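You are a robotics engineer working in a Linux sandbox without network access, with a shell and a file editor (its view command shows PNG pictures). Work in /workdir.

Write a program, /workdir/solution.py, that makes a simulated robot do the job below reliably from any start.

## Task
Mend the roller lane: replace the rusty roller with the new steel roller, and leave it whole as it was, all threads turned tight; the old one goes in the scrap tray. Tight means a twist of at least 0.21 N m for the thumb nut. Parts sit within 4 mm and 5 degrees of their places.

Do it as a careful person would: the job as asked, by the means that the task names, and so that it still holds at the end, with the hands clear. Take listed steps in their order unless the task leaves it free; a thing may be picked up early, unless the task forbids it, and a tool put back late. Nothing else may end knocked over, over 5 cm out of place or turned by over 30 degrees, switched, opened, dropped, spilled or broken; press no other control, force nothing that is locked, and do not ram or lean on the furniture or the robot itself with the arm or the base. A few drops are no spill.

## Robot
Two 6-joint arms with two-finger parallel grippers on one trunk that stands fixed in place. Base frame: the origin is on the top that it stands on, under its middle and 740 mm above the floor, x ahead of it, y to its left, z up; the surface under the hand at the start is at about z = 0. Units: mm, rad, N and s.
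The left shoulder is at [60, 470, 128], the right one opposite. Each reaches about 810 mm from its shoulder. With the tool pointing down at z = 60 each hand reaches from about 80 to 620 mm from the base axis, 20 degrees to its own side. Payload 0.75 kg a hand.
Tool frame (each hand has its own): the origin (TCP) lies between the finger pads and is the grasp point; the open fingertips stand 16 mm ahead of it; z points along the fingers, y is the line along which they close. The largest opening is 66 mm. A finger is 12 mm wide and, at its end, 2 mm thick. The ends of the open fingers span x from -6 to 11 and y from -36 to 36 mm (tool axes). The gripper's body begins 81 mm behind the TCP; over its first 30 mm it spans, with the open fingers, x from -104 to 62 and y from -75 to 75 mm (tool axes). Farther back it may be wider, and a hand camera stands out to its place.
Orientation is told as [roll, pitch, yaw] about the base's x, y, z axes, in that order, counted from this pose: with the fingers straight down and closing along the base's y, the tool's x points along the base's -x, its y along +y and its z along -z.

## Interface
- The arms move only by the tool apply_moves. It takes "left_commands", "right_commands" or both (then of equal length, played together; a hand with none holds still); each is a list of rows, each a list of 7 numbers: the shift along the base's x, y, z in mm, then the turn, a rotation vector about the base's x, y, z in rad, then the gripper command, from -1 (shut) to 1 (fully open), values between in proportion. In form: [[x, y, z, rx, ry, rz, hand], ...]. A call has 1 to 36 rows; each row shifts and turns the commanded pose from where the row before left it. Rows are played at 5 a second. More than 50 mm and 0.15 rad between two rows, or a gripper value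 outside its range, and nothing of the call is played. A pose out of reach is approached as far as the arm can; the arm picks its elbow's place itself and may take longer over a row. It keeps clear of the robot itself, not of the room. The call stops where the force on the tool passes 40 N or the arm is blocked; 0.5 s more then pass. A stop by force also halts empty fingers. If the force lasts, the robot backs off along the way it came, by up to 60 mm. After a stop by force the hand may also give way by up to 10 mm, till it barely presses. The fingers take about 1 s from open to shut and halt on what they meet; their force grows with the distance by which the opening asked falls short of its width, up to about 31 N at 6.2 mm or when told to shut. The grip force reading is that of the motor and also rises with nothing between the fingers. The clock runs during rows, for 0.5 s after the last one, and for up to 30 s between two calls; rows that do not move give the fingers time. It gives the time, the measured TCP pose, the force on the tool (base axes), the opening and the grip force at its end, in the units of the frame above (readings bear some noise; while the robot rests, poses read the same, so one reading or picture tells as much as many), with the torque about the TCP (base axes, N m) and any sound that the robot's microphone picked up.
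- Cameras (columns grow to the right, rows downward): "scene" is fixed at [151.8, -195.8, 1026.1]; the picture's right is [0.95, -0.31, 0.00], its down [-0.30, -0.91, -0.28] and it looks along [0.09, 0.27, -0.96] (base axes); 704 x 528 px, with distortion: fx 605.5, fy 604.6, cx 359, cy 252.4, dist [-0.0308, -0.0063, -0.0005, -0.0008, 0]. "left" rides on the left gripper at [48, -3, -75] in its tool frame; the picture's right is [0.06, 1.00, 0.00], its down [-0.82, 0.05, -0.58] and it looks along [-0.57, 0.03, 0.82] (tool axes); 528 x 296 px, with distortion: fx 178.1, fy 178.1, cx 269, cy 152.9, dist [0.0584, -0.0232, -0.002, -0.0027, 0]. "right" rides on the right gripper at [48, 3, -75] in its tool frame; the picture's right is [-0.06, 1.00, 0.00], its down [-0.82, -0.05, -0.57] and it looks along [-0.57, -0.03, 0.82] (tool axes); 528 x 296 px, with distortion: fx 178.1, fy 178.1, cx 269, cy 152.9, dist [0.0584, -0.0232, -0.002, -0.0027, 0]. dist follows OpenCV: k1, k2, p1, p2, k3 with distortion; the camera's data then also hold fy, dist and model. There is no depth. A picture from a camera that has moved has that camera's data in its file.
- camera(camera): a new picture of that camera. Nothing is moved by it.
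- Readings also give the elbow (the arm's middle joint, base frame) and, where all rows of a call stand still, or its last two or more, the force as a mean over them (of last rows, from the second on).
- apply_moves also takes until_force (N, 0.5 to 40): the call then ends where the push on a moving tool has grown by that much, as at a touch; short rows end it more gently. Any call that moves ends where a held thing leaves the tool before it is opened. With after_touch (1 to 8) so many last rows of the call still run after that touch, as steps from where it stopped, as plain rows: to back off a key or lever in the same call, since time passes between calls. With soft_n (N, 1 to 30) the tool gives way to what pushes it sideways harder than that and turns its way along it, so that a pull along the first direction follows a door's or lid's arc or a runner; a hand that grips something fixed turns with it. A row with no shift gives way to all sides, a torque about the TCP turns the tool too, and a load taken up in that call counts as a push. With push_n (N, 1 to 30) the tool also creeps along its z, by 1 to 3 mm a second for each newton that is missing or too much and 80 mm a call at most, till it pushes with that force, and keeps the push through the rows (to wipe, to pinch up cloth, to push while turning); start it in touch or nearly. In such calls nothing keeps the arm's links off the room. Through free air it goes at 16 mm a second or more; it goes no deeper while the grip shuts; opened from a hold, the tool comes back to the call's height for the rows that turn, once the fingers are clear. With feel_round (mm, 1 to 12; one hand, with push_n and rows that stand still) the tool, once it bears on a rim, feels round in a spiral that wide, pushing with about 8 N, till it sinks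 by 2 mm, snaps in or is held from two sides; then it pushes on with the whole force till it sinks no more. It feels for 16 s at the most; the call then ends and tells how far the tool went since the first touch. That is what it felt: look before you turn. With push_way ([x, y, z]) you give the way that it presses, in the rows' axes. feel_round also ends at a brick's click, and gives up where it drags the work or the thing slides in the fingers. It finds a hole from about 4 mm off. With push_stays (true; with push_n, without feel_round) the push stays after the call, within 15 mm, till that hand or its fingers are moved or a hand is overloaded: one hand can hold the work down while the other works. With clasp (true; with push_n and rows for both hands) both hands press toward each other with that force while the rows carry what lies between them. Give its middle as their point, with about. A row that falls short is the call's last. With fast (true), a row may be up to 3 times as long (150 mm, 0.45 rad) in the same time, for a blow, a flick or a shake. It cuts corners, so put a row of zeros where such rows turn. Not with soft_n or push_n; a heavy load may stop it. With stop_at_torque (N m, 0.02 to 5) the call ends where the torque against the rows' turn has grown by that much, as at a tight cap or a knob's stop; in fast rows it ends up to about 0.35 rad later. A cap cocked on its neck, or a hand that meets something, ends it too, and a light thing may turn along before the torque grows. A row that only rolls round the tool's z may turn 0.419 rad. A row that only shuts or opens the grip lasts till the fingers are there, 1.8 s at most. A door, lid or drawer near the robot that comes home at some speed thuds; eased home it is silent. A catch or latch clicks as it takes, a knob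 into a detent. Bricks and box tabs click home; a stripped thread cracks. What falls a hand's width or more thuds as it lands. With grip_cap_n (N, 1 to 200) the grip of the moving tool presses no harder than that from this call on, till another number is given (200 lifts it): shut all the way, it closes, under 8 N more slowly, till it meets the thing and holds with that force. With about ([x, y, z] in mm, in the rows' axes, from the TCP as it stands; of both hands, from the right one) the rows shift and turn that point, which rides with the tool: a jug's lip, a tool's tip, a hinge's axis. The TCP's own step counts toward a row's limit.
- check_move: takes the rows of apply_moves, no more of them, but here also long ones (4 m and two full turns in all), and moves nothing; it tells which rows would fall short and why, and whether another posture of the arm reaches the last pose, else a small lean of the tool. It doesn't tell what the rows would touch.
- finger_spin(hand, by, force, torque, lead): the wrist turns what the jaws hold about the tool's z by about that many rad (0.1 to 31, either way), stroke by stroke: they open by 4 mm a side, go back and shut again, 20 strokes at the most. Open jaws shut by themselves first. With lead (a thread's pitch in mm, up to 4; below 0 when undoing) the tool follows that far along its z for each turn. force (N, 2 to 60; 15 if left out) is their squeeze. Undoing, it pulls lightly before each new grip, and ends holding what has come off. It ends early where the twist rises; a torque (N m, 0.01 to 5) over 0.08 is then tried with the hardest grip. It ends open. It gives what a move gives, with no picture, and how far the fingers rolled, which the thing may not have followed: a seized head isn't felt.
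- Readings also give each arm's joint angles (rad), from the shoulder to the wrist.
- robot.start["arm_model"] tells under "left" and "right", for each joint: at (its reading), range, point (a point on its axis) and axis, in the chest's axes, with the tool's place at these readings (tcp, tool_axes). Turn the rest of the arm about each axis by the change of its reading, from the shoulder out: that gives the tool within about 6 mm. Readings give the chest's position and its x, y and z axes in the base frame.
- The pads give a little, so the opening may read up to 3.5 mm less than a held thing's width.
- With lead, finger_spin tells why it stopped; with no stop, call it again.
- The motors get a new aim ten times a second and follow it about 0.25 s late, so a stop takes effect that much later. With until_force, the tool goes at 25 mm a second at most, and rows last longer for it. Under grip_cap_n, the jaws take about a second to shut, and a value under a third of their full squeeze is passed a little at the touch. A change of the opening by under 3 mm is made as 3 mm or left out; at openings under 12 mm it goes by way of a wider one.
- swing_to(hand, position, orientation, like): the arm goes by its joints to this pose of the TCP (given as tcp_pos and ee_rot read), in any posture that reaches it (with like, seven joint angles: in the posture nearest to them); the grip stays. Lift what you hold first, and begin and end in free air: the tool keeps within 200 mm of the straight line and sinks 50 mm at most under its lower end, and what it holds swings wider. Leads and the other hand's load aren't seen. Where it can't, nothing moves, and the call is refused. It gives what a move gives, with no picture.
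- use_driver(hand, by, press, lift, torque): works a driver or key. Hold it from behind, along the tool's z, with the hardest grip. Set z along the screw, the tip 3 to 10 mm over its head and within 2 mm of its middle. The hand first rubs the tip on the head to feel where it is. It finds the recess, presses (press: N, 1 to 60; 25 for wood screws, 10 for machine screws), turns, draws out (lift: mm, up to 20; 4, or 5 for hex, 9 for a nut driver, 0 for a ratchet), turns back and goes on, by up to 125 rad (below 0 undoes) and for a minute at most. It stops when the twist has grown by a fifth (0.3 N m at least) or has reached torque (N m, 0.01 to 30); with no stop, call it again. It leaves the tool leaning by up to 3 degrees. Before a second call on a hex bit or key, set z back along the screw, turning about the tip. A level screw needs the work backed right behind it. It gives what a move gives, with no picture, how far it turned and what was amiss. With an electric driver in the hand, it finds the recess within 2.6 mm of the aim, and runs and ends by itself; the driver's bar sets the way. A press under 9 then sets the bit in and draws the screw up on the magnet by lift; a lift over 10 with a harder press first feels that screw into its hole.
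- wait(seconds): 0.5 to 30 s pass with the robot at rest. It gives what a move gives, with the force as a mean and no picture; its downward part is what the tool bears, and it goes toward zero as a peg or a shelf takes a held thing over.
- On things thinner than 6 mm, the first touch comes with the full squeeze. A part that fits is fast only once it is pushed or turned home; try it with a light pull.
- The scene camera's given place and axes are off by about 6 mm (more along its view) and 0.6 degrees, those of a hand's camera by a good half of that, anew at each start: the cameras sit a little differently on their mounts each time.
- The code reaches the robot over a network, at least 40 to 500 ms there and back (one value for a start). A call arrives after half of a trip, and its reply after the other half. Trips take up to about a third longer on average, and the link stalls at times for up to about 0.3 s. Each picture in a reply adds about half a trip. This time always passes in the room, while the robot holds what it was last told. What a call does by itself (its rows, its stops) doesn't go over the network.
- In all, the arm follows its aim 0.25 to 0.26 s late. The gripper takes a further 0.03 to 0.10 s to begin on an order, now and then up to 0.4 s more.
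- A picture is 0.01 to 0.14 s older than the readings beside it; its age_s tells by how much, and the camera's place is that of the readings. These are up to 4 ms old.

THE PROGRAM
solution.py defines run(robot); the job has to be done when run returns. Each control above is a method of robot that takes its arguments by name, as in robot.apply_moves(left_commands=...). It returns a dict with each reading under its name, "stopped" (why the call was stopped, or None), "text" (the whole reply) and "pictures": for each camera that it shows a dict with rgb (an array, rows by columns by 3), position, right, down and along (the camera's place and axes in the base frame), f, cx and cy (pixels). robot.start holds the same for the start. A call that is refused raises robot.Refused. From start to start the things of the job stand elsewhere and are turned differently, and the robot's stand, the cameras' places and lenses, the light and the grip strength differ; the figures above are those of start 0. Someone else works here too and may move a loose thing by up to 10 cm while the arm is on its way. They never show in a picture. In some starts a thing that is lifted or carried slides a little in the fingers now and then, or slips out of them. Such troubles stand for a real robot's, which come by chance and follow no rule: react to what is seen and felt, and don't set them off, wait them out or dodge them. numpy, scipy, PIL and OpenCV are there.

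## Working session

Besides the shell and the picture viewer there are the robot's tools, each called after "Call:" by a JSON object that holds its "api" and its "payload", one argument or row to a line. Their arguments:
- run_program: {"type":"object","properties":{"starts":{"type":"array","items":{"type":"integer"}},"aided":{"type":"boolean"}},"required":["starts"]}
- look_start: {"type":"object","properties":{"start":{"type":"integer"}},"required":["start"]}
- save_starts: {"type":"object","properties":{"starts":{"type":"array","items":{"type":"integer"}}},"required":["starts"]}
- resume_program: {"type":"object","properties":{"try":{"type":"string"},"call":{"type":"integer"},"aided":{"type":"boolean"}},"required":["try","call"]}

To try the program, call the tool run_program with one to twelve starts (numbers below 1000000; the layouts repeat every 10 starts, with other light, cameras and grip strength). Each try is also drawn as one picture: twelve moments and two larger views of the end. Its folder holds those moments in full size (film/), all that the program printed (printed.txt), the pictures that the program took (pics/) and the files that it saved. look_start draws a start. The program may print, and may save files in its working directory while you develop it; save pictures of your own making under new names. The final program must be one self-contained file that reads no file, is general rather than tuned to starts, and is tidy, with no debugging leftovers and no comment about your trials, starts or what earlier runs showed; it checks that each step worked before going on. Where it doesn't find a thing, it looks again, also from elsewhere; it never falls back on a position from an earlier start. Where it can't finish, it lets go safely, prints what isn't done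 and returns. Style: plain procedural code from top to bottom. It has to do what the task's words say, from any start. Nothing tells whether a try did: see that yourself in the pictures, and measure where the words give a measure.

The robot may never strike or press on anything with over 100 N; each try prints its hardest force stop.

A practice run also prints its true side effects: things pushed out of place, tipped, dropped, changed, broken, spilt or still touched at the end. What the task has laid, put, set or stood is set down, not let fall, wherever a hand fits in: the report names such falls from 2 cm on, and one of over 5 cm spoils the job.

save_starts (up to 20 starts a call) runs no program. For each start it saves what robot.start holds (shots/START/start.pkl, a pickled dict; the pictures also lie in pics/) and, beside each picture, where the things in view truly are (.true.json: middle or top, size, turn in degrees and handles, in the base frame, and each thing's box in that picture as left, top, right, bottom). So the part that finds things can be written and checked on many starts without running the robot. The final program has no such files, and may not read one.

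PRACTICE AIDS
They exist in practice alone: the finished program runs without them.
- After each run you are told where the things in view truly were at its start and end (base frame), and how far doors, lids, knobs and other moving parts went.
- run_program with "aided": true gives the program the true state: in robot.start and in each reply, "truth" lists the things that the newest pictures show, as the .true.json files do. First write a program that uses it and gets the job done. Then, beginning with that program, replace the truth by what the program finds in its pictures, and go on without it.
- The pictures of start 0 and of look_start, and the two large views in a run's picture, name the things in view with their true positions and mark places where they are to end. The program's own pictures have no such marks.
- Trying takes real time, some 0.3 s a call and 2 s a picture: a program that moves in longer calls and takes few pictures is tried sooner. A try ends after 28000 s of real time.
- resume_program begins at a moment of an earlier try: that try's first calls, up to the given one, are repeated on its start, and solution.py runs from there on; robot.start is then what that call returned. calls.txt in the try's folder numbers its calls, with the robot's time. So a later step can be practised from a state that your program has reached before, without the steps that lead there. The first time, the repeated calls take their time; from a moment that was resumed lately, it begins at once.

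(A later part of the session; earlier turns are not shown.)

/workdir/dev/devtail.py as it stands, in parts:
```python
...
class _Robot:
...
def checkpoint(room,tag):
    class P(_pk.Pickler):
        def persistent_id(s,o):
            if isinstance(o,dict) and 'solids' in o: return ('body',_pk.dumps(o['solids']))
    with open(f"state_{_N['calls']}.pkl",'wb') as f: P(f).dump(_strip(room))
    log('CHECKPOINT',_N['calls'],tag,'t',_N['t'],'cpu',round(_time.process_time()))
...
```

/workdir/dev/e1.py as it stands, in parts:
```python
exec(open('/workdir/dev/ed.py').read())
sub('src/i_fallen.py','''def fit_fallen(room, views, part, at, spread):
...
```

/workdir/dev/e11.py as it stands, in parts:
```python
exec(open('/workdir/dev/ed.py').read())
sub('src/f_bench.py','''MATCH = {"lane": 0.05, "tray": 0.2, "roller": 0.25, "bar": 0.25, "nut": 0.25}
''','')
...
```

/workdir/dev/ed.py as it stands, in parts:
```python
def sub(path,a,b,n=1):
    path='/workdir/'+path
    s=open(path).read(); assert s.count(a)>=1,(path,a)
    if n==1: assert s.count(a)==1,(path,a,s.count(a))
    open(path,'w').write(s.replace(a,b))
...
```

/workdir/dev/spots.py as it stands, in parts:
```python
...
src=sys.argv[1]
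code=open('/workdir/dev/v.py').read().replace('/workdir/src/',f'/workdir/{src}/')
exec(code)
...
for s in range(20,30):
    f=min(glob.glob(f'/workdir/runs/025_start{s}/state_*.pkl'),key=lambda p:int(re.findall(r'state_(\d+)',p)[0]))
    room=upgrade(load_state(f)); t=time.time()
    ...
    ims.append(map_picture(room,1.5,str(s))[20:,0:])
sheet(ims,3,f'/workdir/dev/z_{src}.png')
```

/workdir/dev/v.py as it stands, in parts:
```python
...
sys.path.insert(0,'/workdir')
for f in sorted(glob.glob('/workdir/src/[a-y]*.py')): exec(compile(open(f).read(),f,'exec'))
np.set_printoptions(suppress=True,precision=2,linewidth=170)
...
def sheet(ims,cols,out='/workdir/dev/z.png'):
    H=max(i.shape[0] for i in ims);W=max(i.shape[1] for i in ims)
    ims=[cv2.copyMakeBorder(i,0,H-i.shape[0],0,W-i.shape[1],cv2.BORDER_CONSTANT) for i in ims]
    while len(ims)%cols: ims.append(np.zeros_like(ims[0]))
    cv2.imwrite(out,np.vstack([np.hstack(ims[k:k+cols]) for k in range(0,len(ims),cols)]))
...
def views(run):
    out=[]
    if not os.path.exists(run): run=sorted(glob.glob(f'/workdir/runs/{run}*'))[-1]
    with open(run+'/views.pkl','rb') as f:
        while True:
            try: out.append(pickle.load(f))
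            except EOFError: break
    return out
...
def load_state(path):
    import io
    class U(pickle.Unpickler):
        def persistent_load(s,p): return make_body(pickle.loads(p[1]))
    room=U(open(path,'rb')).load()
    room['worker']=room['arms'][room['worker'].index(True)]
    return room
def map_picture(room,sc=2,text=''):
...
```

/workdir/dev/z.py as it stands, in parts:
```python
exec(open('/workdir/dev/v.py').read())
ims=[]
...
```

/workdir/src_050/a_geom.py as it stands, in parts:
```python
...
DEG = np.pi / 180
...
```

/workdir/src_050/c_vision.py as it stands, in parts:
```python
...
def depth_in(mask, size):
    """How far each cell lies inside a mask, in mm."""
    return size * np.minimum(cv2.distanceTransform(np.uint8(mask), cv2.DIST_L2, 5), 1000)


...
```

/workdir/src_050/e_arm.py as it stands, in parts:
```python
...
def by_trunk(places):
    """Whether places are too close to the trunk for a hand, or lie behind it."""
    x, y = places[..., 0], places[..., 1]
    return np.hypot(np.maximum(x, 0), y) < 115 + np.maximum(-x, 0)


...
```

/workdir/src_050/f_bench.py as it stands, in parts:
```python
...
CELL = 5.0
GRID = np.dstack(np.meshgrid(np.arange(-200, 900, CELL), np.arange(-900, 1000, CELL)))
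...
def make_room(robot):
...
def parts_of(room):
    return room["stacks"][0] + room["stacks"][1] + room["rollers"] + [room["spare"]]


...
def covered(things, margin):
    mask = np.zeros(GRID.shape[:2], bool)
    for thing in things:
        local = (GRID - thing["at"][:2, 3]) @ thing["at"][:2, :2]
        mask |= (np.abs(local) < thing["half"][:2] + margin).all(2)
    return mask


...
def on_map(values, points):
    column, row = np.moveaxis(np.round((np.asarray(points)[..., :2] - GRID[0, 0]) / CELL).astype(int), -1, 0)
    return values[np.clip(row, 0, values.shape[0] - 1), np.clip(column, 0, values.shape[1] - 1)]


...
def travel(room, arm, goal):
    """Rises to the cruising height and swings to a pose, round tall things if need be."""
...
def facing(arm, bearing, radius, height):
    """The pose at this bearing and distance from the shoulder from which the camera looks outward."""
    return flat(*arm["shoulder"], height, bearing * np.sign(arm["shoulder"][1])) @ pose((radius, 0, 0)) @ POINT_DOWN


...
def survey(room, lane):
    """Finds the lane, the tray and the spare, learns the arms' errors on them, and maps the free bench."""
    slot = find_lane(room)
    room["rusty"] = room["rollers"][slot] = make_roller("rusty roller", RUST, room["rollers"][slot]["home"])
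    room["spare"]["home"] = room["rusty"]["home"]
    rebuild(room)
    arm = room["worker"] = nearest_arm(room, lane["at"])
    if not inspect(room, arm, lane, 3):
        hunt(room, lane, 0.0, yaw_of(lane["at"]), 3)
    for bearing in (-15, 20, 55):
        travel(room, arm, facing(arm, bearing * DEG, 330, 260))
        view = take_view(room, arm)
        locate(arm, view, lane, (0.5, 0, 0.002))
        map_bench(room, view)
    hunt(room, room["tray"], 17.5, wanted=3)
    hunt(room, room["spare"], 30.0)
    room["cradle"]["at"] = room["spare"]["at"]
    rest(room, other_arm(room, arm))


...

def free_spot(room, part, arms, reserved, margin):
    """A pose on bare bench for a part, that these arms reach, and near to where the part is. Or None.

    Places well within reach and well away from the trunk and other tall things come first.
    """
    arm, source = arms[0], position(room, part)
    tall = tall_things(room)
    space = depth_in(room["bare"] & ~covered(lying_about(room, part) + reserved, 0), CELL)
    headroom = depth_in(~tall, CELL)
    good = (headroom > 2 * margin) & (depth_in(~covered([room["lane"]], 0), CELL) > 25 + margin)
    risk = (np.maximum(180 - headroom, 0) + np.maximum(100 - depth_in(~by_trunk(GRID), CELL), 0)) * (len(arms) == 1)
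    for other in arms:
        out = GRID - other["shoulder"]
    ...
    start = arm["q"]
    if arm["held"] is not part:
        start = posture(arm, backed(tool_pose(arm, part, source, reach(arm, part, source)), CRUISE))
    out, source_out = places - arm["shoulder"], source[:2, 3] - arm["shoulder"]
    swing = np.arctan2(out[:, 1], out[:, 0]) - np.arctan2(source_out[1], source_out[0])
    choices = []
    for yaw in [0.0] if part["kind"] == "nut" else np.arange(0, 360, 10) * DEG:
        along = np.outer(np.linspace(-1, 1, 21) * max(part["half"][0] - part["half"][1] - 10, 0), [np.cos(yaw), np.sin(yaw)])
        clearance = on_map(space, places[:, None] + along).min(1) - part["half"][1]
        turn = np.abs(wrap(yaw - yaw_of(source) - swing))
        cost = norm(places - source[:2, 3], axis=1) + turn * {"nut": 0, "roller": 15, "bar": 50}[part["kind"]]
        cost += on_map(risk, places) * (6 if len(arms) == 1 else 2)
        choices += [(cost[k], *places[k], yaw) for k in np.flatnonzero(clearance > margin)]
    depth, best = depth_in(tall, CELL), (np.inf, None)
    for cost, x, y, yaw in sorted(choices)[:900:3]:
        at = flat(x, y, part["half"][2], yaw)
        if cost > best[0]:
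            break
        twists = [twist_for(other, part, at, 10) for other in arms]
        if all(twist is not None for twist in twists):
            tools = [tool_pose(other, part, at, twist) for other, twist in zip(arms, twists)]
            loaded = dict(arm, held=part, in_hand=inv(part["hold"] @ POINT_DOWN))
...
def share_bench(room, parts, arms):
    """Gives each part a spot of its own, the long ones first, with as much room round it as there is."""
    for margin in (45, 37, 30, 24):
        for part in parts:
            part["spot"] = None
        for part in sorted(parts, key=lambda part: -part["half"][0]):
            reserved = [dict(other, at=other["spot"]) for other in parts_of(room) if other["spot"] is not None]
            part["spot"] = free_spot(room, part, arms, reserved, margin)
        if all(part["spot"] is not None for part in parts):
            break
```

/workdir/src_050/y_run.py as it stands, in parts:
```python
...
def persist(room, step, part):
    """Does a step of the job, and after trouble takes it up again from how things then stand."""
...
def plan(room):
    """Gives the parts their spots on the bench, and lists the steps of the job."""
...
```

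View /workdir/dev/z.png

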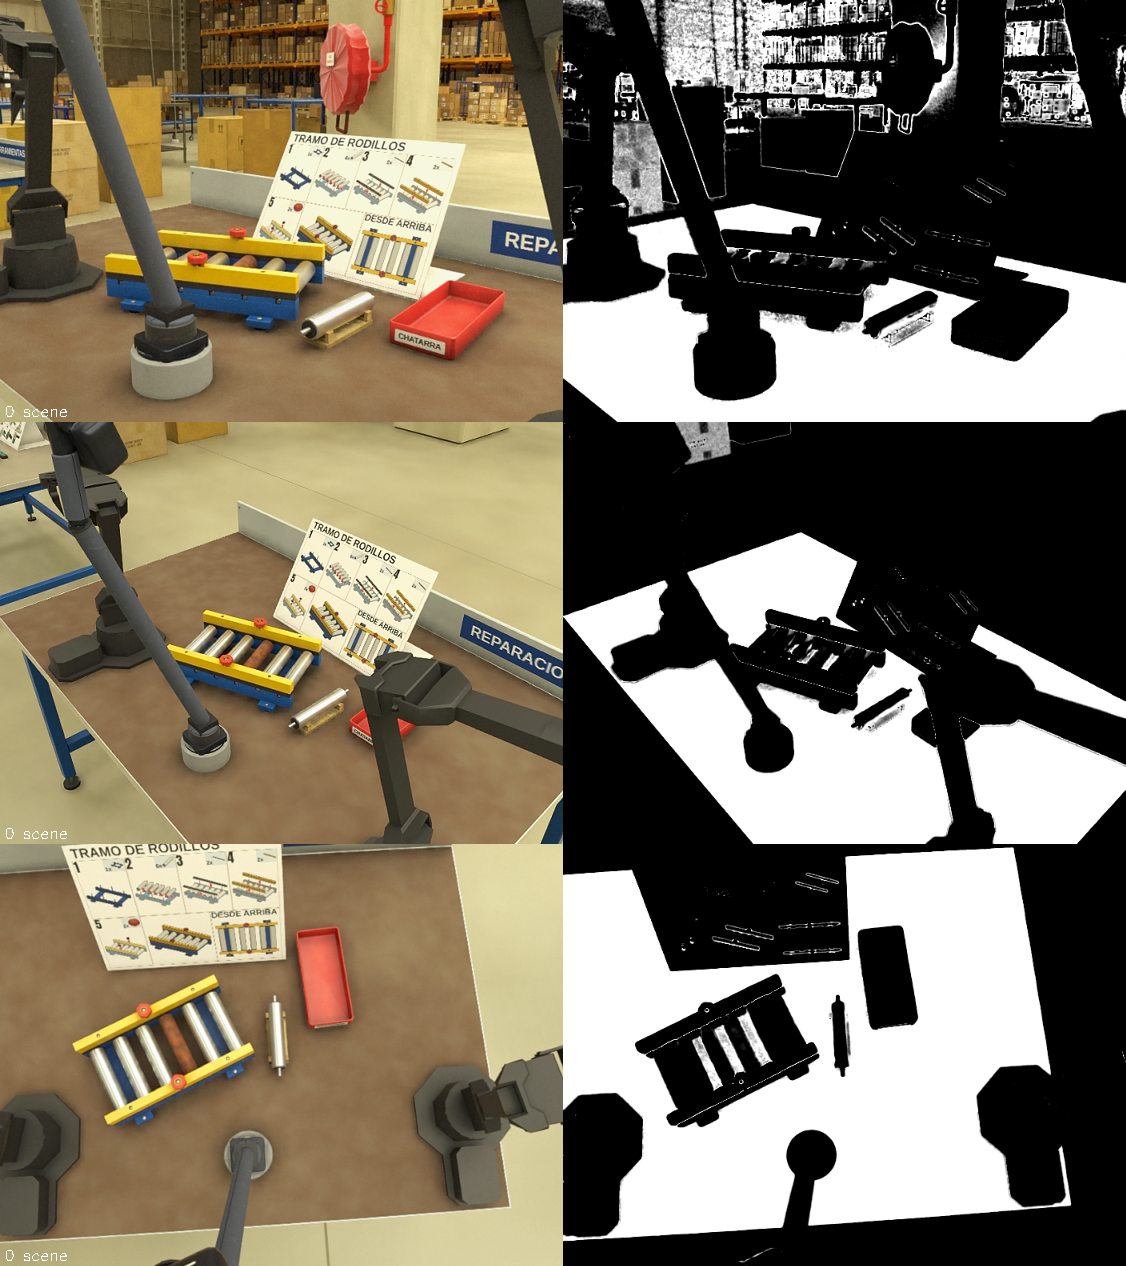

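```bash
cd /workdir && nproc && cat > dev/margins.py <<'EOF'
import sys,re
src=sys.argv[1]
exec(open('/workdir/dev/v.py').read().replace('/workdir/src/',f'/workdir/{src}/'))
from multiprocessing import Pool
_fs=free_spot
LAST=[0]
def free_spot(room,part,arms,reserved,margin,*a):
    LAST[0]=(margin,)+a; return _fs(room,part,arms,reserved,margin,*a)
def job(d):
    f=min(glob.glob(d+'/state_*.pkl'),key=lambda p:int(re.findall(r'state_(\d+)',p)[0]))
    room=load_state(f)
    for p in parts_of(room): p['spot']=None
    t=time.process_time(); plan(room); t=time.process_time()-t
    P=room['stacks'][0]+room['stacks'][1]+[room['rusty']]
    miss=[p['name'] for p in P if p['spot'] is None]
    trunk=min(depth_in(~by_trunk(GRID),CELL)[covered([dict(p,at=p['spot'])],3)].min() for p in P[:6] if p['spot'] is not None)
    for p in P:
        if p['spot'] is not None: p['at'],p['place']=p['spot'],None
    s=int(d.split('start')[1])
    return s,d.split('/')[-1],LAST[0],miss,round(t),int(trunk),map_picture(room,1.0,f'{s} m{LAST[0]}')[20:]
D=[d for pat in sys.argv[2:] for d in sorted(glob.glob('/workdir/runs/'+pat)) if glob.glob(d+'/state_*.pkl')]
with Pool(int(os.environ.get('J',4))) as p: R=p.map(job,D,1)
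R.sort(key=lambda r:(r[0]%10,r[0]))
for l in range(10):
    row=[r for r in R if r[0]%10==l]
    if row: print(l,' '.join(f"{r[0]}:{'/'.join(map(str,r[2]))}{'!'+str(r[3]) if r[3] else ''}({r[4]}s,t{r[5]})" for r in row))
sheet([r[-1] for r in R][:30],5,f'/workdir/dev/z_{src}.png')
EOF
export OMP_NUM_THREADS=1 OPENBLAS_NUM_THREADS=1; time J=$(nproc) python3 dev/margins.py src '045_*' '046_*' '047_*' '049_*' '051_*'
```

```text
2
0 150:45(2s,t245) 170:45(8s,t267) 180:45(1s,t279) 190:45(2s,t261) 200:45(4s,t349)
1 171:37(1s,t185) 181:45(1s,t79) 191:45(1s,t72) 201:45(1s,t72)
2 172:24(4s,t84) 182:37(14s,t112) 192:37(4s,t83) 202:37(11s,t0)
3 173:45(2s,t17) 193:37(3s,t362) 203:45(1s,t48)
4 154:37(13s,t0) 174:37(9s,t372) 184:37(21s,t5) 194:30(21s,t62) 204:24(19s,t295) 214:24(35s,t25) 304:30(7s,t0) 314:24(7s,t25) 324:37(25s,t0) 334:45(5s,t332) 344:37(15s,t0)
5 175:45(7s,t65) 185:37(12s,t0) 195:37(11s,t0) 205:37(20s,t0)
6 176:45(2s,t50) 186:45(1s,t75) 196:37(2s,t65) 206:37(1s,t65)
7 177:45(10s,t55) 197:37(2s,t62) 207:45(2s,t325)
8 178:37(3s,t69) 188:37(10s,t0) 198:37(2s,t61) 208:30(3s,t79)
9 179:45(1s,t0) 189:45(1s,t0) 199:45(1s,t0) 209:37(1s,t158)
real	5m36.517s
user	5m31.664s
sys	0m4.381s
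```

```bash
cd /workdir && sed -n 1,175p src/e_arm.py
```

```text
# ---------------------------------------------------------------- the arms
# An arm is a dict. Its joints stick within a dead band round their aim, and its true pose differs from the read
# one by an error that is learnt from the hand camera: joint offsets, a shift of the whole arm and a local rest.

JOINTS = [0, 1, 3, 4, 5, 6]
DEAD_BAND = np.array([4.5, 7.0, 5.0, 2.0, 2.2, 2.5]) / 1000
JOINT_STEP = np.array([1.0, 1.5, 1.5, 2.0, 2.0, 2.0]) / 1000
LOCAL_ERROR = np.array([1.2, 1.2, 1.2, 0.007, 0.007, 0.007])
FULL_OPENING = 66.0
TOUCH = 6.0
POINT_DOWN = pose(turn=(0, np.pi, 0))


def make_arm(robot, hand):
    start = robot.start
    model = start["arm_model"][hand]
    chest = pose(start["chest position"])
    home = pose(apply(chest, model["tcp"]))
    home[:3, :3] = Rotation.from_matrix(np.array(model["tool_axes"]).T).as_matrix()
    axes = np.array(model["axis"])[JOINTS]
    spread = np.r_[np.array([1.5, 1.5, 1.5, 3, 3, 3]) * DEG, 11, 11, 4, np.array([0.4, 0.4, 1.5]) * DEG, LOCAL_ERROR]
    arm = {"robot": robot, "hand": hand, "home": home, "at": np.array(model["at"])[JOINTS],
           "axes": axes / norm(axes, axis=1, keepdims=True), "points": apply(chest, model["point"])[JOINTS],
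           "range": np.array(model["range"])[JOINTS], "grip": 1.0, "held": None, "lead": np.zeros(6), "friction": [0.15],
           "error": np.zeros(18), "cov": np.diag(spread ** 2)}
    note(arm, start)
    arm["aim"], arm["passed"], arm["command"] = arm["q"], arm["q"], None
    arm["seen_from"], arm["shoulder"] = read_pose(arm), arm["points"][0, :2]
    arm["gains"] = white_balance(start["pictures"][hand])
    view = make_view(start["pictures"][hand], arm["gains"])
    arm["mount"] = fit_mount(view, reading(arm, "opening"), inv(read_pose(arm)) @ view["T"])
    return arm


def reading(arm, name):
    return np.array(arm["reply"][arm["hand"] + "_" + name], float)


def read_pose(arm):
    T = pose(reading(arm, "tcp_pos"))
    T[:3, :3] = Rotation.from_euler("xyz", reading(arm, "ee_rot")).as_matrix()
    return T @ POINT_DOWN


def note(arm, reply):
    """Takes in a reply. The tool's pose is read more finely than the joints, so it refines them."""
    arm["reply"] = reply
    q = reading(arm, "joint angles")[JOINTS]
    T, J = forward(arm, q)
    arm["q"] = q + np.clip(np.linalg.lstsq(J, gap(read_pose(arm), T), rcond=None)[0], -0.004, 0.004)


def forward(arm, q):
    """The tool's pose as read at these joint angles, and its Jacobian."""
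    T = np.eye(4)
    axes, points = np.zeros((6, 3)), np.zeros((6, 3))
    for k in range(6):
        axes[k], points[k] = T[:3, :3] @ arm["axes"][k], apply(T, arm["points"][k])
        step = pose(turn=arm["axes"][k] * (q[k] - arm["at"][k]))
        step[:3, 3] = arm["points"][k] - step[:3, :3] @ arm["points"][k]
        T = T @ step
    T = T @ arm["home"]
    return T, np.c_[np.cross(axes, T[:3, 3] - points), axes].T


def shift_terms(lever):
    """What a small shift and turn about a point do to a pose that lies at this lever from it."""
    terms = np.eye(6)
    terms[:3, 3:] = np.cross(np.eye(3), lever).T
    return terms


def error_terms(T, J):
    return np.c_[J, shift_terms(T[:3, 3] - [300, 0, 0]), np.eye(6)]


def true_forward(arm, q):
    T, J = forward(arm, q)
    return nudged(T, error_terms(T, J) @ arm["error"]), J


def where(arm):
    """The best estimate of the tool's true pose."""
    return true_forward(arm, arm["q"])[0]


def solve(arm, goal, q):
    """The joint angles near q that truly put the tool at the goal, or None."""
    for _ in range(30):
        T, J = true_forward(arm, q)
        miss = gap(goal, T)
        if norm(miss[:3]) < 0.02 and norm(miss[3:]) < 1e-4:
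            return q
        step = np.linalg.lstsq(J, miss, rcond=None)[0]
        q = q + step * min(1, 0.4 / np.abs(step).max())
    return None


def by_trunk(places):
    """Whether places are too close to the trunk for a hand, or lie behind it."""
    x, y = places[..., 0], places[..., 1]
    return np.hypot(np.maximum(x, 0), y) < 115 + np.maximum(-x, 0)


def posture(arm, goal):
    """The joint angles of the usual posture for a pose, or None if it is out of reach."""
    reach = goal[:2, 3] - arm["shoulder"]
    if not 170 < norm(reach) < 700 or by_trunk(goal[:2, 3]):
        return None
    q = np.array([np.arctan2(reach[1], reach[0]) * arm["axes"][0, 2], 0.1, 1.5, 0.0, 1.5, 0.0])
    T, J = forward(arm, q)
    turn = T[:3, :3].T @ goal[:3, 0]
    q[5] = np.arctan2(turn[1], turn[0]) * np.sign(J[3:, 5] @ T[:3, 2])
    q = solve(arm, goal, q)
    if q is None:
        return None
    q[5] = wrap(q[5])
    inside = (q > arm["range"][:, 0] + 0.05) & (q < arm["range"][:, 1] - 0.05)
    return q if inside.all() and q[2] > 0.4 and q[4] > 0.3 else None


def fell_short(arm):
    return "out of reach" in arm["reply"]["text"]


def send(arm, steps, **options):
    """Plays steps of the tool. Returns why the arm stopped early, or None."""
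    rows = [[float(value) for value in step] + [arm["grip"]] for step in steps]
    for step in steps if arm["command"] is not None else []:
        arm["command"] = pose(turn=step[3:]) @ arm["command"]
    for first in range(0, len(rows), 36):
        note(arm, arm["robot"].apply_moves(**{arm["hand"] + "_commands": rows[first:first + 36]}, **options))
        if arm["reply"]["stopped"]:
            arm["aim"], arm["passed"], arm["lead"] = arm["q"], arm["q"], np.zeros(6)
            if "stop_at_torque" not in options or "measured" in arm["reply"]["stopped"]:
                arm["command"] = None
            break
        if fell_short(arm):
            arm["command"] = None
            break
    part, stopped = arm["held"], arm["reply"]["stopped"]
    if part and (reading(arm, "opening") < 0.6 * part["width"] or "left the tool" in str(stopped)):
        part["at"], part["lost"], arm["held"] = where(arm) @ arm["in_hand"], True, None
        raise Trouble(f"the {part['name']} slipped out of the fingers")
    return stopped


def follow(arm, path, free=True):
    """Leads the joints along a path of angles, each aim set ahead by the dead band.

    In free air the joints rest one dead band behind their aim, which tells anew where that aim is.
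    An arm that cannot get to the path's end goes back the way it came.
    """
    if free:
        arm["aim"], arm["passed"] = arm["q"] + arm["lead"], arm["q"]
    steps, before = [], forward(arm, arm["aim"])[0]
    for q in path:
        moving = np.abs(q - arm["passed"]) > JOINT_STEP
        arm["lead"] = np.where(moving, np.sign(q - arm["passed"]) * DEAD_BAND, arm["lead"])
        arm["passed"] = np.where(moving, q, arm["passed"])
        arm["aim"] = q + arm["lead"]
        T = forward(arm, arm["aim"])[0]
        step = gap(T, before)
        parts = int(max(norm(step[:3]) / 48, norm(step[3:]) / 0.145)) + 1
        steps += [step / parts] * parts
        before = T
    stopped = send(arm, steps)
    if stopped:
        raise Trouble(f"the {arm['hand']} arm was stopped: {stopped}")
    if fell_short(arm) and norm(gap(read_pose(arm), before)[:3]) > 25:
        way_back = path[:norm(np.array(path) - arm["q"], axis=1).argmin()][::-1]
        if way_back:
            follow(arm, way_back)
        raise Trouble(f"the {arm['hand']} arm cannot get there")
```

```bash
cd /workdir && cat src/i_fallen.py
```

```text
# ---------------------------------------------------------------- finding a part that has fallen

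RANDOM = np.random.default_rng(0)
ALOFT = 210.0
LEVEL = 8.0
LEVELS = np.arange(4.0, 150, LEVEL)
SPACE = np.vstack([np.dstack([GRID, np.full(GRID.shape[:2], z)]) for z in LEVELS])


def traces(room, view, stuff):
    """For each cell above the bench: 1 if the picture shows this material there and no known thing accounts for it,
    -1 if it shows another, 0 if it does not tell."""
    eye = inv(view["T"])
    pixels = np.dstack(np.meshgrid(*(np.arange(0, size, 2) for size in view["free"].shape[::-1])))
    things = [(thing["body"], eye @ thing["at"]) for thing in lying_about(room)]
    depth, material = cast(things, rays(view, pixels).reshape(-1, 3))
    known = cv2.dilate(np.float32(material == stuff).reshape(pixels.shape[:2]), np.ones((3, 3)))
    seen = apply(eye, SPACE)
    places = project(view, seen)
    colour = cv2.morphologyEx(view["maps"][stuff][::2, ::2], cv2.MORPH_CLOSE, np.ones((9, 9) if stuff == RED else (1, 1)))
    sign = sample(np.minimum(2 * colour - 1, 1 - known), places / 2)
    hidden = seen[..., 2] > sample(np.float32(np.minimum(depth, 1e4)).reshape(known.shape), places / 2)
    tells = usable(view, places) & (seen[..., 2] > 0.3 * norm(seen, axis=2)) & ~hidden
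    return (sign * tells).reshape(len(LEVELS), *GRID.shape[:2]) * ~covered([room["tray"]] * (stuff == RED), 25)


def best_match(votes, part, last):
    """The pose at which a part best fills the cells that the pictures' traces agree on, and its score."""
    volume = sum(votes) / (sum(np.abs(vote) for vote in votes) + 1)
    length, width, _ = part["shapes"][0]["body"]["solids"][0][2]
    inner = np.c_[np.linspace(4 - length, length - 4, 17), np.resize([-0.4 * width, 0.4 * width], 17)]
    beside = [inner[::2] * [1, 0] + [0, side * (width + 16)] for side in (-1, 1)]
    outer = np.vstack(beside + [[-length - 16, 0], [length + 16, 0]] * 2)

    def values(lines, offsets):
        x, y, z, yaw, slope = lines.T[:, :, None]
        level = x + 1j * y + (offsets[:, 0] * np.cos(slope) + 1j * offsets[:, 1]) * np.exp(1j * yaw)
        z = z - offsets[:, 0] * np.sin(slope)
        level = (level - complex(*GRID[0, 0])) / CELL
        cells = [np.maximum(z - LEVELS[0], 0) / LEVEL, level.imag, level.real]
        return np.where(z > 3, map_coordinates(volume, cells, order=1), -1)

    seeds = RANDOM.choice(SPACE.reshape(-1, 3)[volume.ravel() >= min(0.4, volume.max())], 40000)
    slopes = RANDOM.normal(0, 0.2, len(seeds)) * RANDOM.integers(2, size=len(seeds))
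    lines = np.c_[seeds, yaw_of(last) + RANDOM.uniform(-0.5, 0.5, len(seeds)) * np.pi, slopes]
    for spread in np.geomspace(10, 1, 9):
        lines[:, 4] *= length > 2 * width
        scores = values(lines, inner).mean(1) - np.maximum(values(lines, outer), 0).mean(1)
        scores -= norm(lines[:, :2] - last[:2, 3], axis=1) / 2500 + 0.1 * np.abs(lines[:, 4])
        best = lines[np.argsort(-scores)[:400]]
        lines = np.repeat(best, 10, 0) + RANDOM.normal(size=(4000, 5)) * spread * [1, 1, 0.7, 0.7 / length, 0.5 / length]
    return flat(*best[0, :4]) @ pose(turn=(0, best[0, 4], 0)), scores.max()


def fit_fallen(room, views, part, body, at, spread):
    """Fits the whole pose of a part's body to the pictures in turn. Returns it, and the shares of its edges that are met."""
    cov, counts, lengthwise = np.diag(np.square(spread)), np.array([0, 20]), []
    for view in views:
        eye = inv(view["T"])
        others = [(thing["body"], eye @ thing["at"]) for thing in lying_about(room, part) if thing is not room["cradle"]]
        result = fit(view, body, eye @ at, eye @ at, cov + np.diag(LOCAL_ERROR ** 2), others)
        if result["share"] > 0.3:
            at, cov = view["T"] @ result["T"], result["cov"]
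        counts += result["count"], result["expected"]
        lengthwise.append(result["lengthwise"])
    return at, counts[0] / counts[1], np.mean(lengthwise)


def lies_flat(room, part, at):
    """Whether a long part is low and level, with nothing near by that it could lean on."""
    touching = covered([dict(part, at=levelled(at))], 8) & covered(lying_about(room, part), 0)
    return part["half"][0] > 50 and at[2, 3] < 22 and abs(at[2, 0]) < 0.04 and not touching.any()


def recognise(room, views, part, guesses, scales):
    """Gives a part that of the guessed shapes and poses which fits the pictures best. Returns whether it fits well."""
    rolling = 1e-4 if part["kind"] == "roller" else 0.25
    fits = []
    for each, at in guesses:
        spread = np.array([10, 6, 8, rolling, 0.06, 0.04] if part["half"][0] > 50 else [6, 6, 8, 0.2, 0.2, 0.3])
        if lies_flat(room, part, at):
            at, spread[2:5] = flat(*at[:2, 3], each["half"][2], yaw_of(at)), [2, 0.01, 0.01]
        for scale in scales:
            at, share, lengthwise = fit_fallen(room, views, part, each["body"], at, scale * spread)
        off_bench = ramp(abs(at[2, 3] - each["half"][2]), 1.5, 6)
        fits.append((share + 0.5 * lengthwise - 0.3 * (1 - at[2, 2]) - 0.15 * off_bench, share, each, at))
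    _, share, each, at = max(fits, key=lambda entry: entry[0])
    if share < min(part["share"], 0.36):
        return False
    part.update(each, at=at)
    return True


def ways_to_lie(part, at):
    """Each of a part's shapes, at the turns about a pose that the traces leave open."""
    for each in part["shapes"]:
        if each["kind"] != "bar":
            yield each, at
        elif each["half"][0] > 50:
            yield from ((each, at @ pose(turn=(roll_angle, 0, 0))) for roll_angle in (0, 0.6))
        else:
            yield from ((each, at @ flat(0, 0, 0, yaw)) for yaw in np.arange(0, 360, 40) * DEG)


def go_aloft(arm):
    """Raises a hand over anything that may have come to stick up."""
    rise(arm)
    T = where(arm)
    if T[2, 3] < ALOFT - 15:
        line(arm, drawn_in(arm, flat(*T[:2, 3], ALOFT, yaw_of(T @ POINT_DOWN)) @ POINT_DOWN))


def views_round(room, at):
    """Pictures of a place from several sides."""
    arm, views = nearest_arm(room, at), []
    rest(room, other_arm(room, arm))
    go_aloft(arm)
    set_grip(arm, FULL_OPENING)
    depth = depth_in(tall_things(room), CELL)
    for vantage in vantages(room, arm, at):
        if views and on_map(depth, vantage[:3, 3]) > 30:
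            break
        travel(room, arm, vantage)
        views.append(take_view(room, arm))
        locate(arm, views[-1], room["lane"], (0.5, 0, 0.002))
    return views


def find_fallen(room, part):
    """Looks for a lost part round where it was last, then all over the bench, and makes sure of it from close by."""
    last, lane = part["at"], room["lane"]
    for arm in room["arms"]:
        go_aloft(arm)
    find_again(room, room["worker"], lane)
    votes = [traces(room, view, part["stuff"]) for view in views_round(room, last)]
    for overview in overviews(room):
        votes.append(traces(room, overview, part["stuff"]))
        guess, score = best_match(votes, part, last)
        if score > 0.25:
            views = views_round(room, guess)
            votes += [traces(room, view, part["stuff"]) for view in views]
            guess, score = best_match(votes, part, last)
            if score > 0.3 and recognise(room, views, part, ways_to_lie(part, guess), (1, 0.5)):
                break
    else:
        raise Trouble(f"the {part['name']} cannot be found")
    part.update(lost=False, fallen=not scrapped(room, part), spot=None)
    off = inv(lane["at"] @ part["home"]) @ part["at"]
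    height = np.clip(off[2, 3], 0, THREAD * (part["kind"] == "nut"))
    askew = part["half"][0] * norm(off[1:3, 0]) * (part["kind"] != "nut")
    if part["lie"] == 0 and norm(off[:3, 3] - [0, 0, height]) + askew < 6:
        part.update(place=raised(part["home"], height), fallen=False)
        rebuild(room)


# ---------------------------------------------------------------- picking up a part that has fallen

def crowding(room, part, tool, tall):
    """How deep the open fingers and the gripper's body would be in other things at this pose of the tool."""
    outline = [[x, y, -81] for x in np.linspace(-104, 62, 9) for y in np.linspace(-75, 75, 9)]
    for side in (-1, 1):
        a, b, c, d = finger_corners(part["width"] + part["gap"] + 4, side)
        outline += [tip + share * (back - tip) for tip, back in ((b, a), (c, d), (c, a)) for share in np.linspace(0, 2.5, 8)]
    points = apply(tool, np.array(outline) + [0, 0, 2])
    depth = 0.5 * on_map(tall, points).max()
    for thing in lying_about(room, part):
        local = apply(inv(thing["at"]), points)
        depth += np.maximum(top_view(thing["body"], local[:, :2])[1] - local[:, 2], 0).sum()
    return depth


def choose_hold(room, part):
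    """The arm and the shift of the usual hold, along a part or round it, that leave the fingers most room.

    The tool leans where it cannot reach the part upright; across a bar only as a last resort.
    """
    long = part["half"][0] > 50
    if part["kind"] == "nut":
        shifts = [flat(0, 0, 0, yaw) for yaw in np.arange(-90, 90, 30) * DEG]
    else:
        shifts = [flat(x, 0, 0) for x in np.unique(np.linspace(-0.3, 0.3, 9) * part["half"][0] * long)]
    tall, choices = depth_in(tall_things(room), CELL), []
    for across in (0, 8, 14, 20):
        for arm, shift, lean, side in product(room["arms"], shifts, (0, 10, -10, 20, -20), {across, -across}):
            shift = shift @ pose(turn=(side * DEG, lean * DEG, 0))
            trial = dict(part, hold=shift @ part["shapes"][part["lie"]]["hold"])
            twist = twist_for(arm, trial, part["at"], 5)
            if twist is not None:
                cost = crowding(room, part, tool_pose(arm, trial, part["at"], twist), tall) + 0.3 * abs(shift[0, 3])
                choices.append((cost + abs(lean) + 50 * (arm is not room["worker"]) + RANDOM.uniform(0, 4), arm, shift))
        if choices:
            return min(choices, key=lambda choice: choice[0])[1:]
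    lose(room, part, "lies out of reach")


def pick_up_fallen(room, arm, part, shift):
    """Picks up a part that may lie aslant, feeling the way down. shift moves the usual hold.

    The close pictures may tell anew on which face it lies, unless the tool leans far.
    """
    rest(room, other_arm(room, arm))
    go_aloft(arm)
    part["hold"] = shift @ part["shapes"][part["lie"]]["hold"]
    twist, views = reach(arm, part, part["at"]), []
    alike = [each for each in part["shapes"] if each["kind"] == part["kind"]]
    alike = alike if shift[2, 2] > 0.9 else [part["shapes"][part["lie"]]]

    def above(height):
        return tool_pose(arm, part, part["at"], twist) @ pose((0, 0, -height))

    travel(room, arm, backed(above(0), max(CRUISE, above(80)[2, 3])))
    for height in (70, 35):
        set_grip(arm, part["width"] + part["gap"])
        line(arm, above(height), 12)
        views.append(take_view(room, arm))
        if not recognise(room, views, part, [(each, part["at"]) for each in alike], (0.4,)):
            lose(room, part, "cannot be seen from close by")
        part["hold"] = shift @ part["hold"]
    set_grip(arm, part["width"] + part["gap"])
    settle(arm, above(30))
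    if lower(arm, above(0), aslant=True) > 5:
        lose(room, part, "leaves the fingers no room")
    grip(room, arm, part)
    lift(room, arm, part, max(CRUISE, where(arm)[2, 3] + 90))


def check_way_up(room, arm):
    """Tells which way up a nut is in the fingers: a hub on top hides the red rim on the side away from the camera."""
    nut, view = arm["held"], take_view(room, arm)
    across = arm["in_hand"][:3, 3] + [[(-x, y, -8) for x in np.arange(0, 20, 0.5)] for y in (-2, 0, 2)]
    rim = 20 * sample(view["maps"][RED], project(view, apply(inv(arm["mount"]), across))).mean()
    nut.update(nut["shapes"][0 if rim > 3 else 2], hold=nut["hold"])


def open_bench(room, arm, part):
    """The pose at which a part and a hand that leans along its x have most room, and the wrist stays off the trunk.

    Its y points more or less to or from the shoulder.
    """
    tall = tall_things(room)
    free = room["bare"] & ~covered(lying_about(room), 0) & ~tall
    space, high = depth_in(free, CELL) - depth_in(~free, CELL), depth_in(covered([room["lane"]], 60) | tall, CELL)
    leaning = np.linspace([-110, 0, 0], [90 if part["lean"] else 0, 0, 0], 11)
    under_hand = np.vstack([leaning + [0, y, 0] for y in np.linspace(-50, 50, 6)])
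    under_part = np.linspace([0, -1, 0], [0, 1, 0], 41) * part["half"][0]

    def roominess(at):
        own, hand = on_map(space, apply(at, under_part)), np.minimum(on_map(space, apply(at, under_hand)), 40)
        return 4 * min(own.min(), 25) + 2 * hand.min() + hand.mean() - on_map(high, apply(at, 1.7 * leaning)).max()

    spots = [facing(arm, bearing * DEG, radius, part["half"][2]) @ POINT_DOWN @ flat(0, 0, 0, (side + skew) * DEG)
             for bearing, side, skew in product(range(-90, 110, 3), (-90, 90), (0, -18, 18, -35, 35))
             for radius in range(320, 480 - 2 * abs(skew), 20)]
    return max((at for at in spots if norm(apply(at, 2.4 * leaning)[:, :2], axis=1).min() > 150), key=roominess)


def turn_over(room, arm):
    """Sets the held part down on open bench, takes it anew, and tips it onto its next face.

    The gripper's body keeps the rail from being tipped past its balance, so the leaving finger pushes it over.
    """
    part = arm["held"]
    lie, spot = part["lie"], open_bench(room, arm, part)
    set_down(room, arm, spot @ flat(0, 0, 0, np.pi / 2 * (part["half"][0] > 50)))
    heading = yaw_of(inv(part["at"] @ reach(arm, part, part["at"])) @ spot) * (part["kind"] == "nut")
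    pick_up_fallen(room, arm, part, flat(0, 0, 0, heading) @ pose(turn=(0, part["lean"], 0)))
    if part["lie"] != lie:
        return
    quarters = np.round((yaw_of(inv(spot) @ where(arm) @ arm["in_hand"]) + heading) / (np.pi / 2))
    at = spot @ pose(turn=(0, -part["tip"], 0)) @ flat(0, 0, 0, quarters * np.pi / 2 - heading)
    goal = raised(at, -apply(at, part["body"]["points"])[:, 2].min()) @ inv(arm["in_hand"])
    line(arm, raised(goal, 90), 12)
    line(arm, raised(goal, 20), 8)
    lower(arm, raised(goal, -8), 2.0)
    down = where(arm)
    let_go(arm, 3.2)
    part["lost"], away = True, -down[:2, 2] / norm(down[:2, 2])
    line(arm, nudged(down, np.r_[18 * away, -2, 0, 0, 0]), 2.5, free=False)
    line(arm, nudged(down, np.r_[48 * away, 12, 0, 0, 0]), 5)
    line(arm, raised(where(arm), 70), 12)
    line(arm, flat(*where(arm)[:2, 3], CRUISE, yaw_of(spot) + np.pi / 2 * quarters * (part["half"][0] > 50)) @ POINT_DOWN)


def same_side(part, other):
    return part["home"][1, 3] == other["home"][1, 3]


def must_wait(room, part):
    """Whether a toppled part is left so, till the bars of the lane's other side are back and leave room to turn it."""
    others = [bar for stack in room["stacks"] for bar in stack[1:] if bar["place"] is None and not same_side(bar, part)]
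    return bool(others) and not any(bar["fallen"] for bar in others)


def put_right(room, part):
    """Finds a part that is lost, and lays one that has fallen on the bench: upright, unless it must wait."""
    for _ in range(8):
        if part["lost"]:
            find_fallen(room, part)
        if not part["fallen"]:
            return
        arm = next((arm for arm in room["arms"] if arm["held"]), None)
        if arm is None:
            arm, shift = choose_hold(room, part)
            pick_up_fallen(room, arm, part, shift)
            line(arm, drawn_in(arm, levelled(where(arm) @ arm["in_hand"]) @ inv(arm["in_hand"])))
            if part["kind"] == "nut" and shift[2, 2] > 0.99:
                check_way_up(room, arm)
        if part["lie"] == 0 or must_wait(room, part):
            put_on_bench(room, arm, [arm])
            part["fallen"] = part["lie"] > 0
            return
        turn_over(room, arm)
    raise Trouble(f"the {part['name']} cannot be laid upright")
```

```bash
cd /workdir && python3 - <<'EOF'
exec(open('dev/ed.py').read())
f='src/f_bench.py'
sub(f,'''    for bearing in (-15, 20, 55):
        travel(room, arm, facing(arm, bearing * DEG, 330, 260))
''','''    for bearing, radius in ((-75, 230), (-15, 330), (20, 330), (55, 330), (80, 260)):
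        travel(room, arm, facing(arm, bearing * DEG, radius, 260))
''')
sub(f,'''def free_spot(room, part, arms, reserved, margin):''','''def free_spot(room, part, arms, reserved, margin, packing):''')
sub(f,'''    Places well within reach and well away from the trunk and other tall things come first.
''','''    Places well within reach and well away from the trunk and other tall things come first; with packing, snug ones.
''')
sub(f,'''        clearance = on_map(space, places[:, None] + along).min(1) - part["half"][1]
''','''        clearance = on_map(space, places[:, None] + along) - part["half"][1]
''')
sub(f,'''        cost += on_map(risk, places) * (6 if len(arms) == 1 else 2)
        choices += [(cost[k], *places[k], yaw) for k in np.flatnonzero(clearance > margin)]
''','''        cost += on_map(risk, places) * (6 if len(arms) == 1 else 2) + packing * clearance.mean(1)
        choices += [(cost[k], *places[k], yaw) for k in np.flatnonzero(clearance.min(1) > margin)]
''')
sub(f,'''    for margin in (45, 37, 30, 24):
''','''    for margin, packing in ((45, 0), (37, 0), (30, 0), (30, 100), (24, 0), (24, 100))[:None if parts[1:] else 5]:
''')
sub(f,'''free_spot(room, part, arms, reserved, margin)
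''','''free_spot(room, part, arms, reserved, margin, packing)
''')
EOF
cat > dev/pack.py <<'EOF'
import sys,re
exec(open('/workdir/dev/v.py').read())
from multiprocessing import Pool
def one(room,parts,margin,packing):
    arms=[room['worker']]
    for p in parts: p['spot']=None
    for part in sorted(parts,key=lambda p:-p['half'][0]):
        reserved=[dict(o,at=o['spot']) for o in parts_of(room) if o['spot'] is not None]
        part['spot']=free_spot(room,part,arms,reserved,margin,packing)
    return sum(p['spot'] is None for p in parts)
def job(a):
    d,er=a
    f=min(glob.glob(d+'/state_*.pkl'),key=lambda p:int(re.findall(r'state_(\d+)',p)[0]))
    room=load_state(f)
    for p in parts_of(room): p['spot']=None
    room['bare']&=GRID[...,1]<870-er
    P=room['stacks'][0]+room['stacks'][1]+[room['rusty']]
    out=[]
    for m in (37,30,24):
        out.append([one(room,P,m,k) for k in (0,20,100)])
    return d[-12:],er,out
A=[('/workdir/runs/'+d,er) for d in ('051_start214','051_start314','049_start204','045_start172') for er in (0,60)]
with Pool(2) as p:
    for r in p.imap(job,A): print(r,flush=True)
EOF
export OMP_NUM_THREADS=1 OPENBLAS_NUM_THREADS=1; time python3 dev/pack.py
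```

```text
('051_start214', 0, [[3, 3, 3], [2, 1, 2], [0, 0, 0]])
('051_start214', 60, [[3, 2, 3], [2, 2, 2], [1, 0, 0]])
('051_start314', 0, [[3, 4, 2], [1, 0, 0], [0, 0, 0]])
('051_start314', 60, [[3, 4, 2], [1, 0, 0], [0, 0, 0]])
('049_start204', 0, [[3, 3, 3], [2, 1, 1], [0, 0, 0]])
('049_start204', 60, [[3, 3, 3], [2, 2, 1], [0, 0, 0]])
('045_start172', 0, [[1, 0, 0], [0, 0, 0], [0, 0, 0]])
('045_start172', 60, [[1, 0, 0], [0, 0, 0], [0, 0, 0]])
real	1m32.459s
user	2m57.433s
sys	0m3.120s
```

```bash
cd /workdir && python3 - <<'EOF'
exec(open('dev/ed.py').read())
f='src/f_bench.py'
sub(f,'''((45, 0), (37, 0), (30, 0), (30, 100), (24, 0), (24, 100))[:None if parts[1:] else 5]:''','''((45, 0), (37, 0), (30, 0), (30, 20), (24, 0), (24, 20)):''')
EOF
cat > dev/x26.py <<'EOF'
def run(robot):
    robot=_Robot(robot)
    room=make_room(robot)
    persist(room,survey,room["lane"])
    checkpoint(room,'surveyed')
EOF
bash dev/mk.sh dev/x26.py
```

```text
(no output)
```

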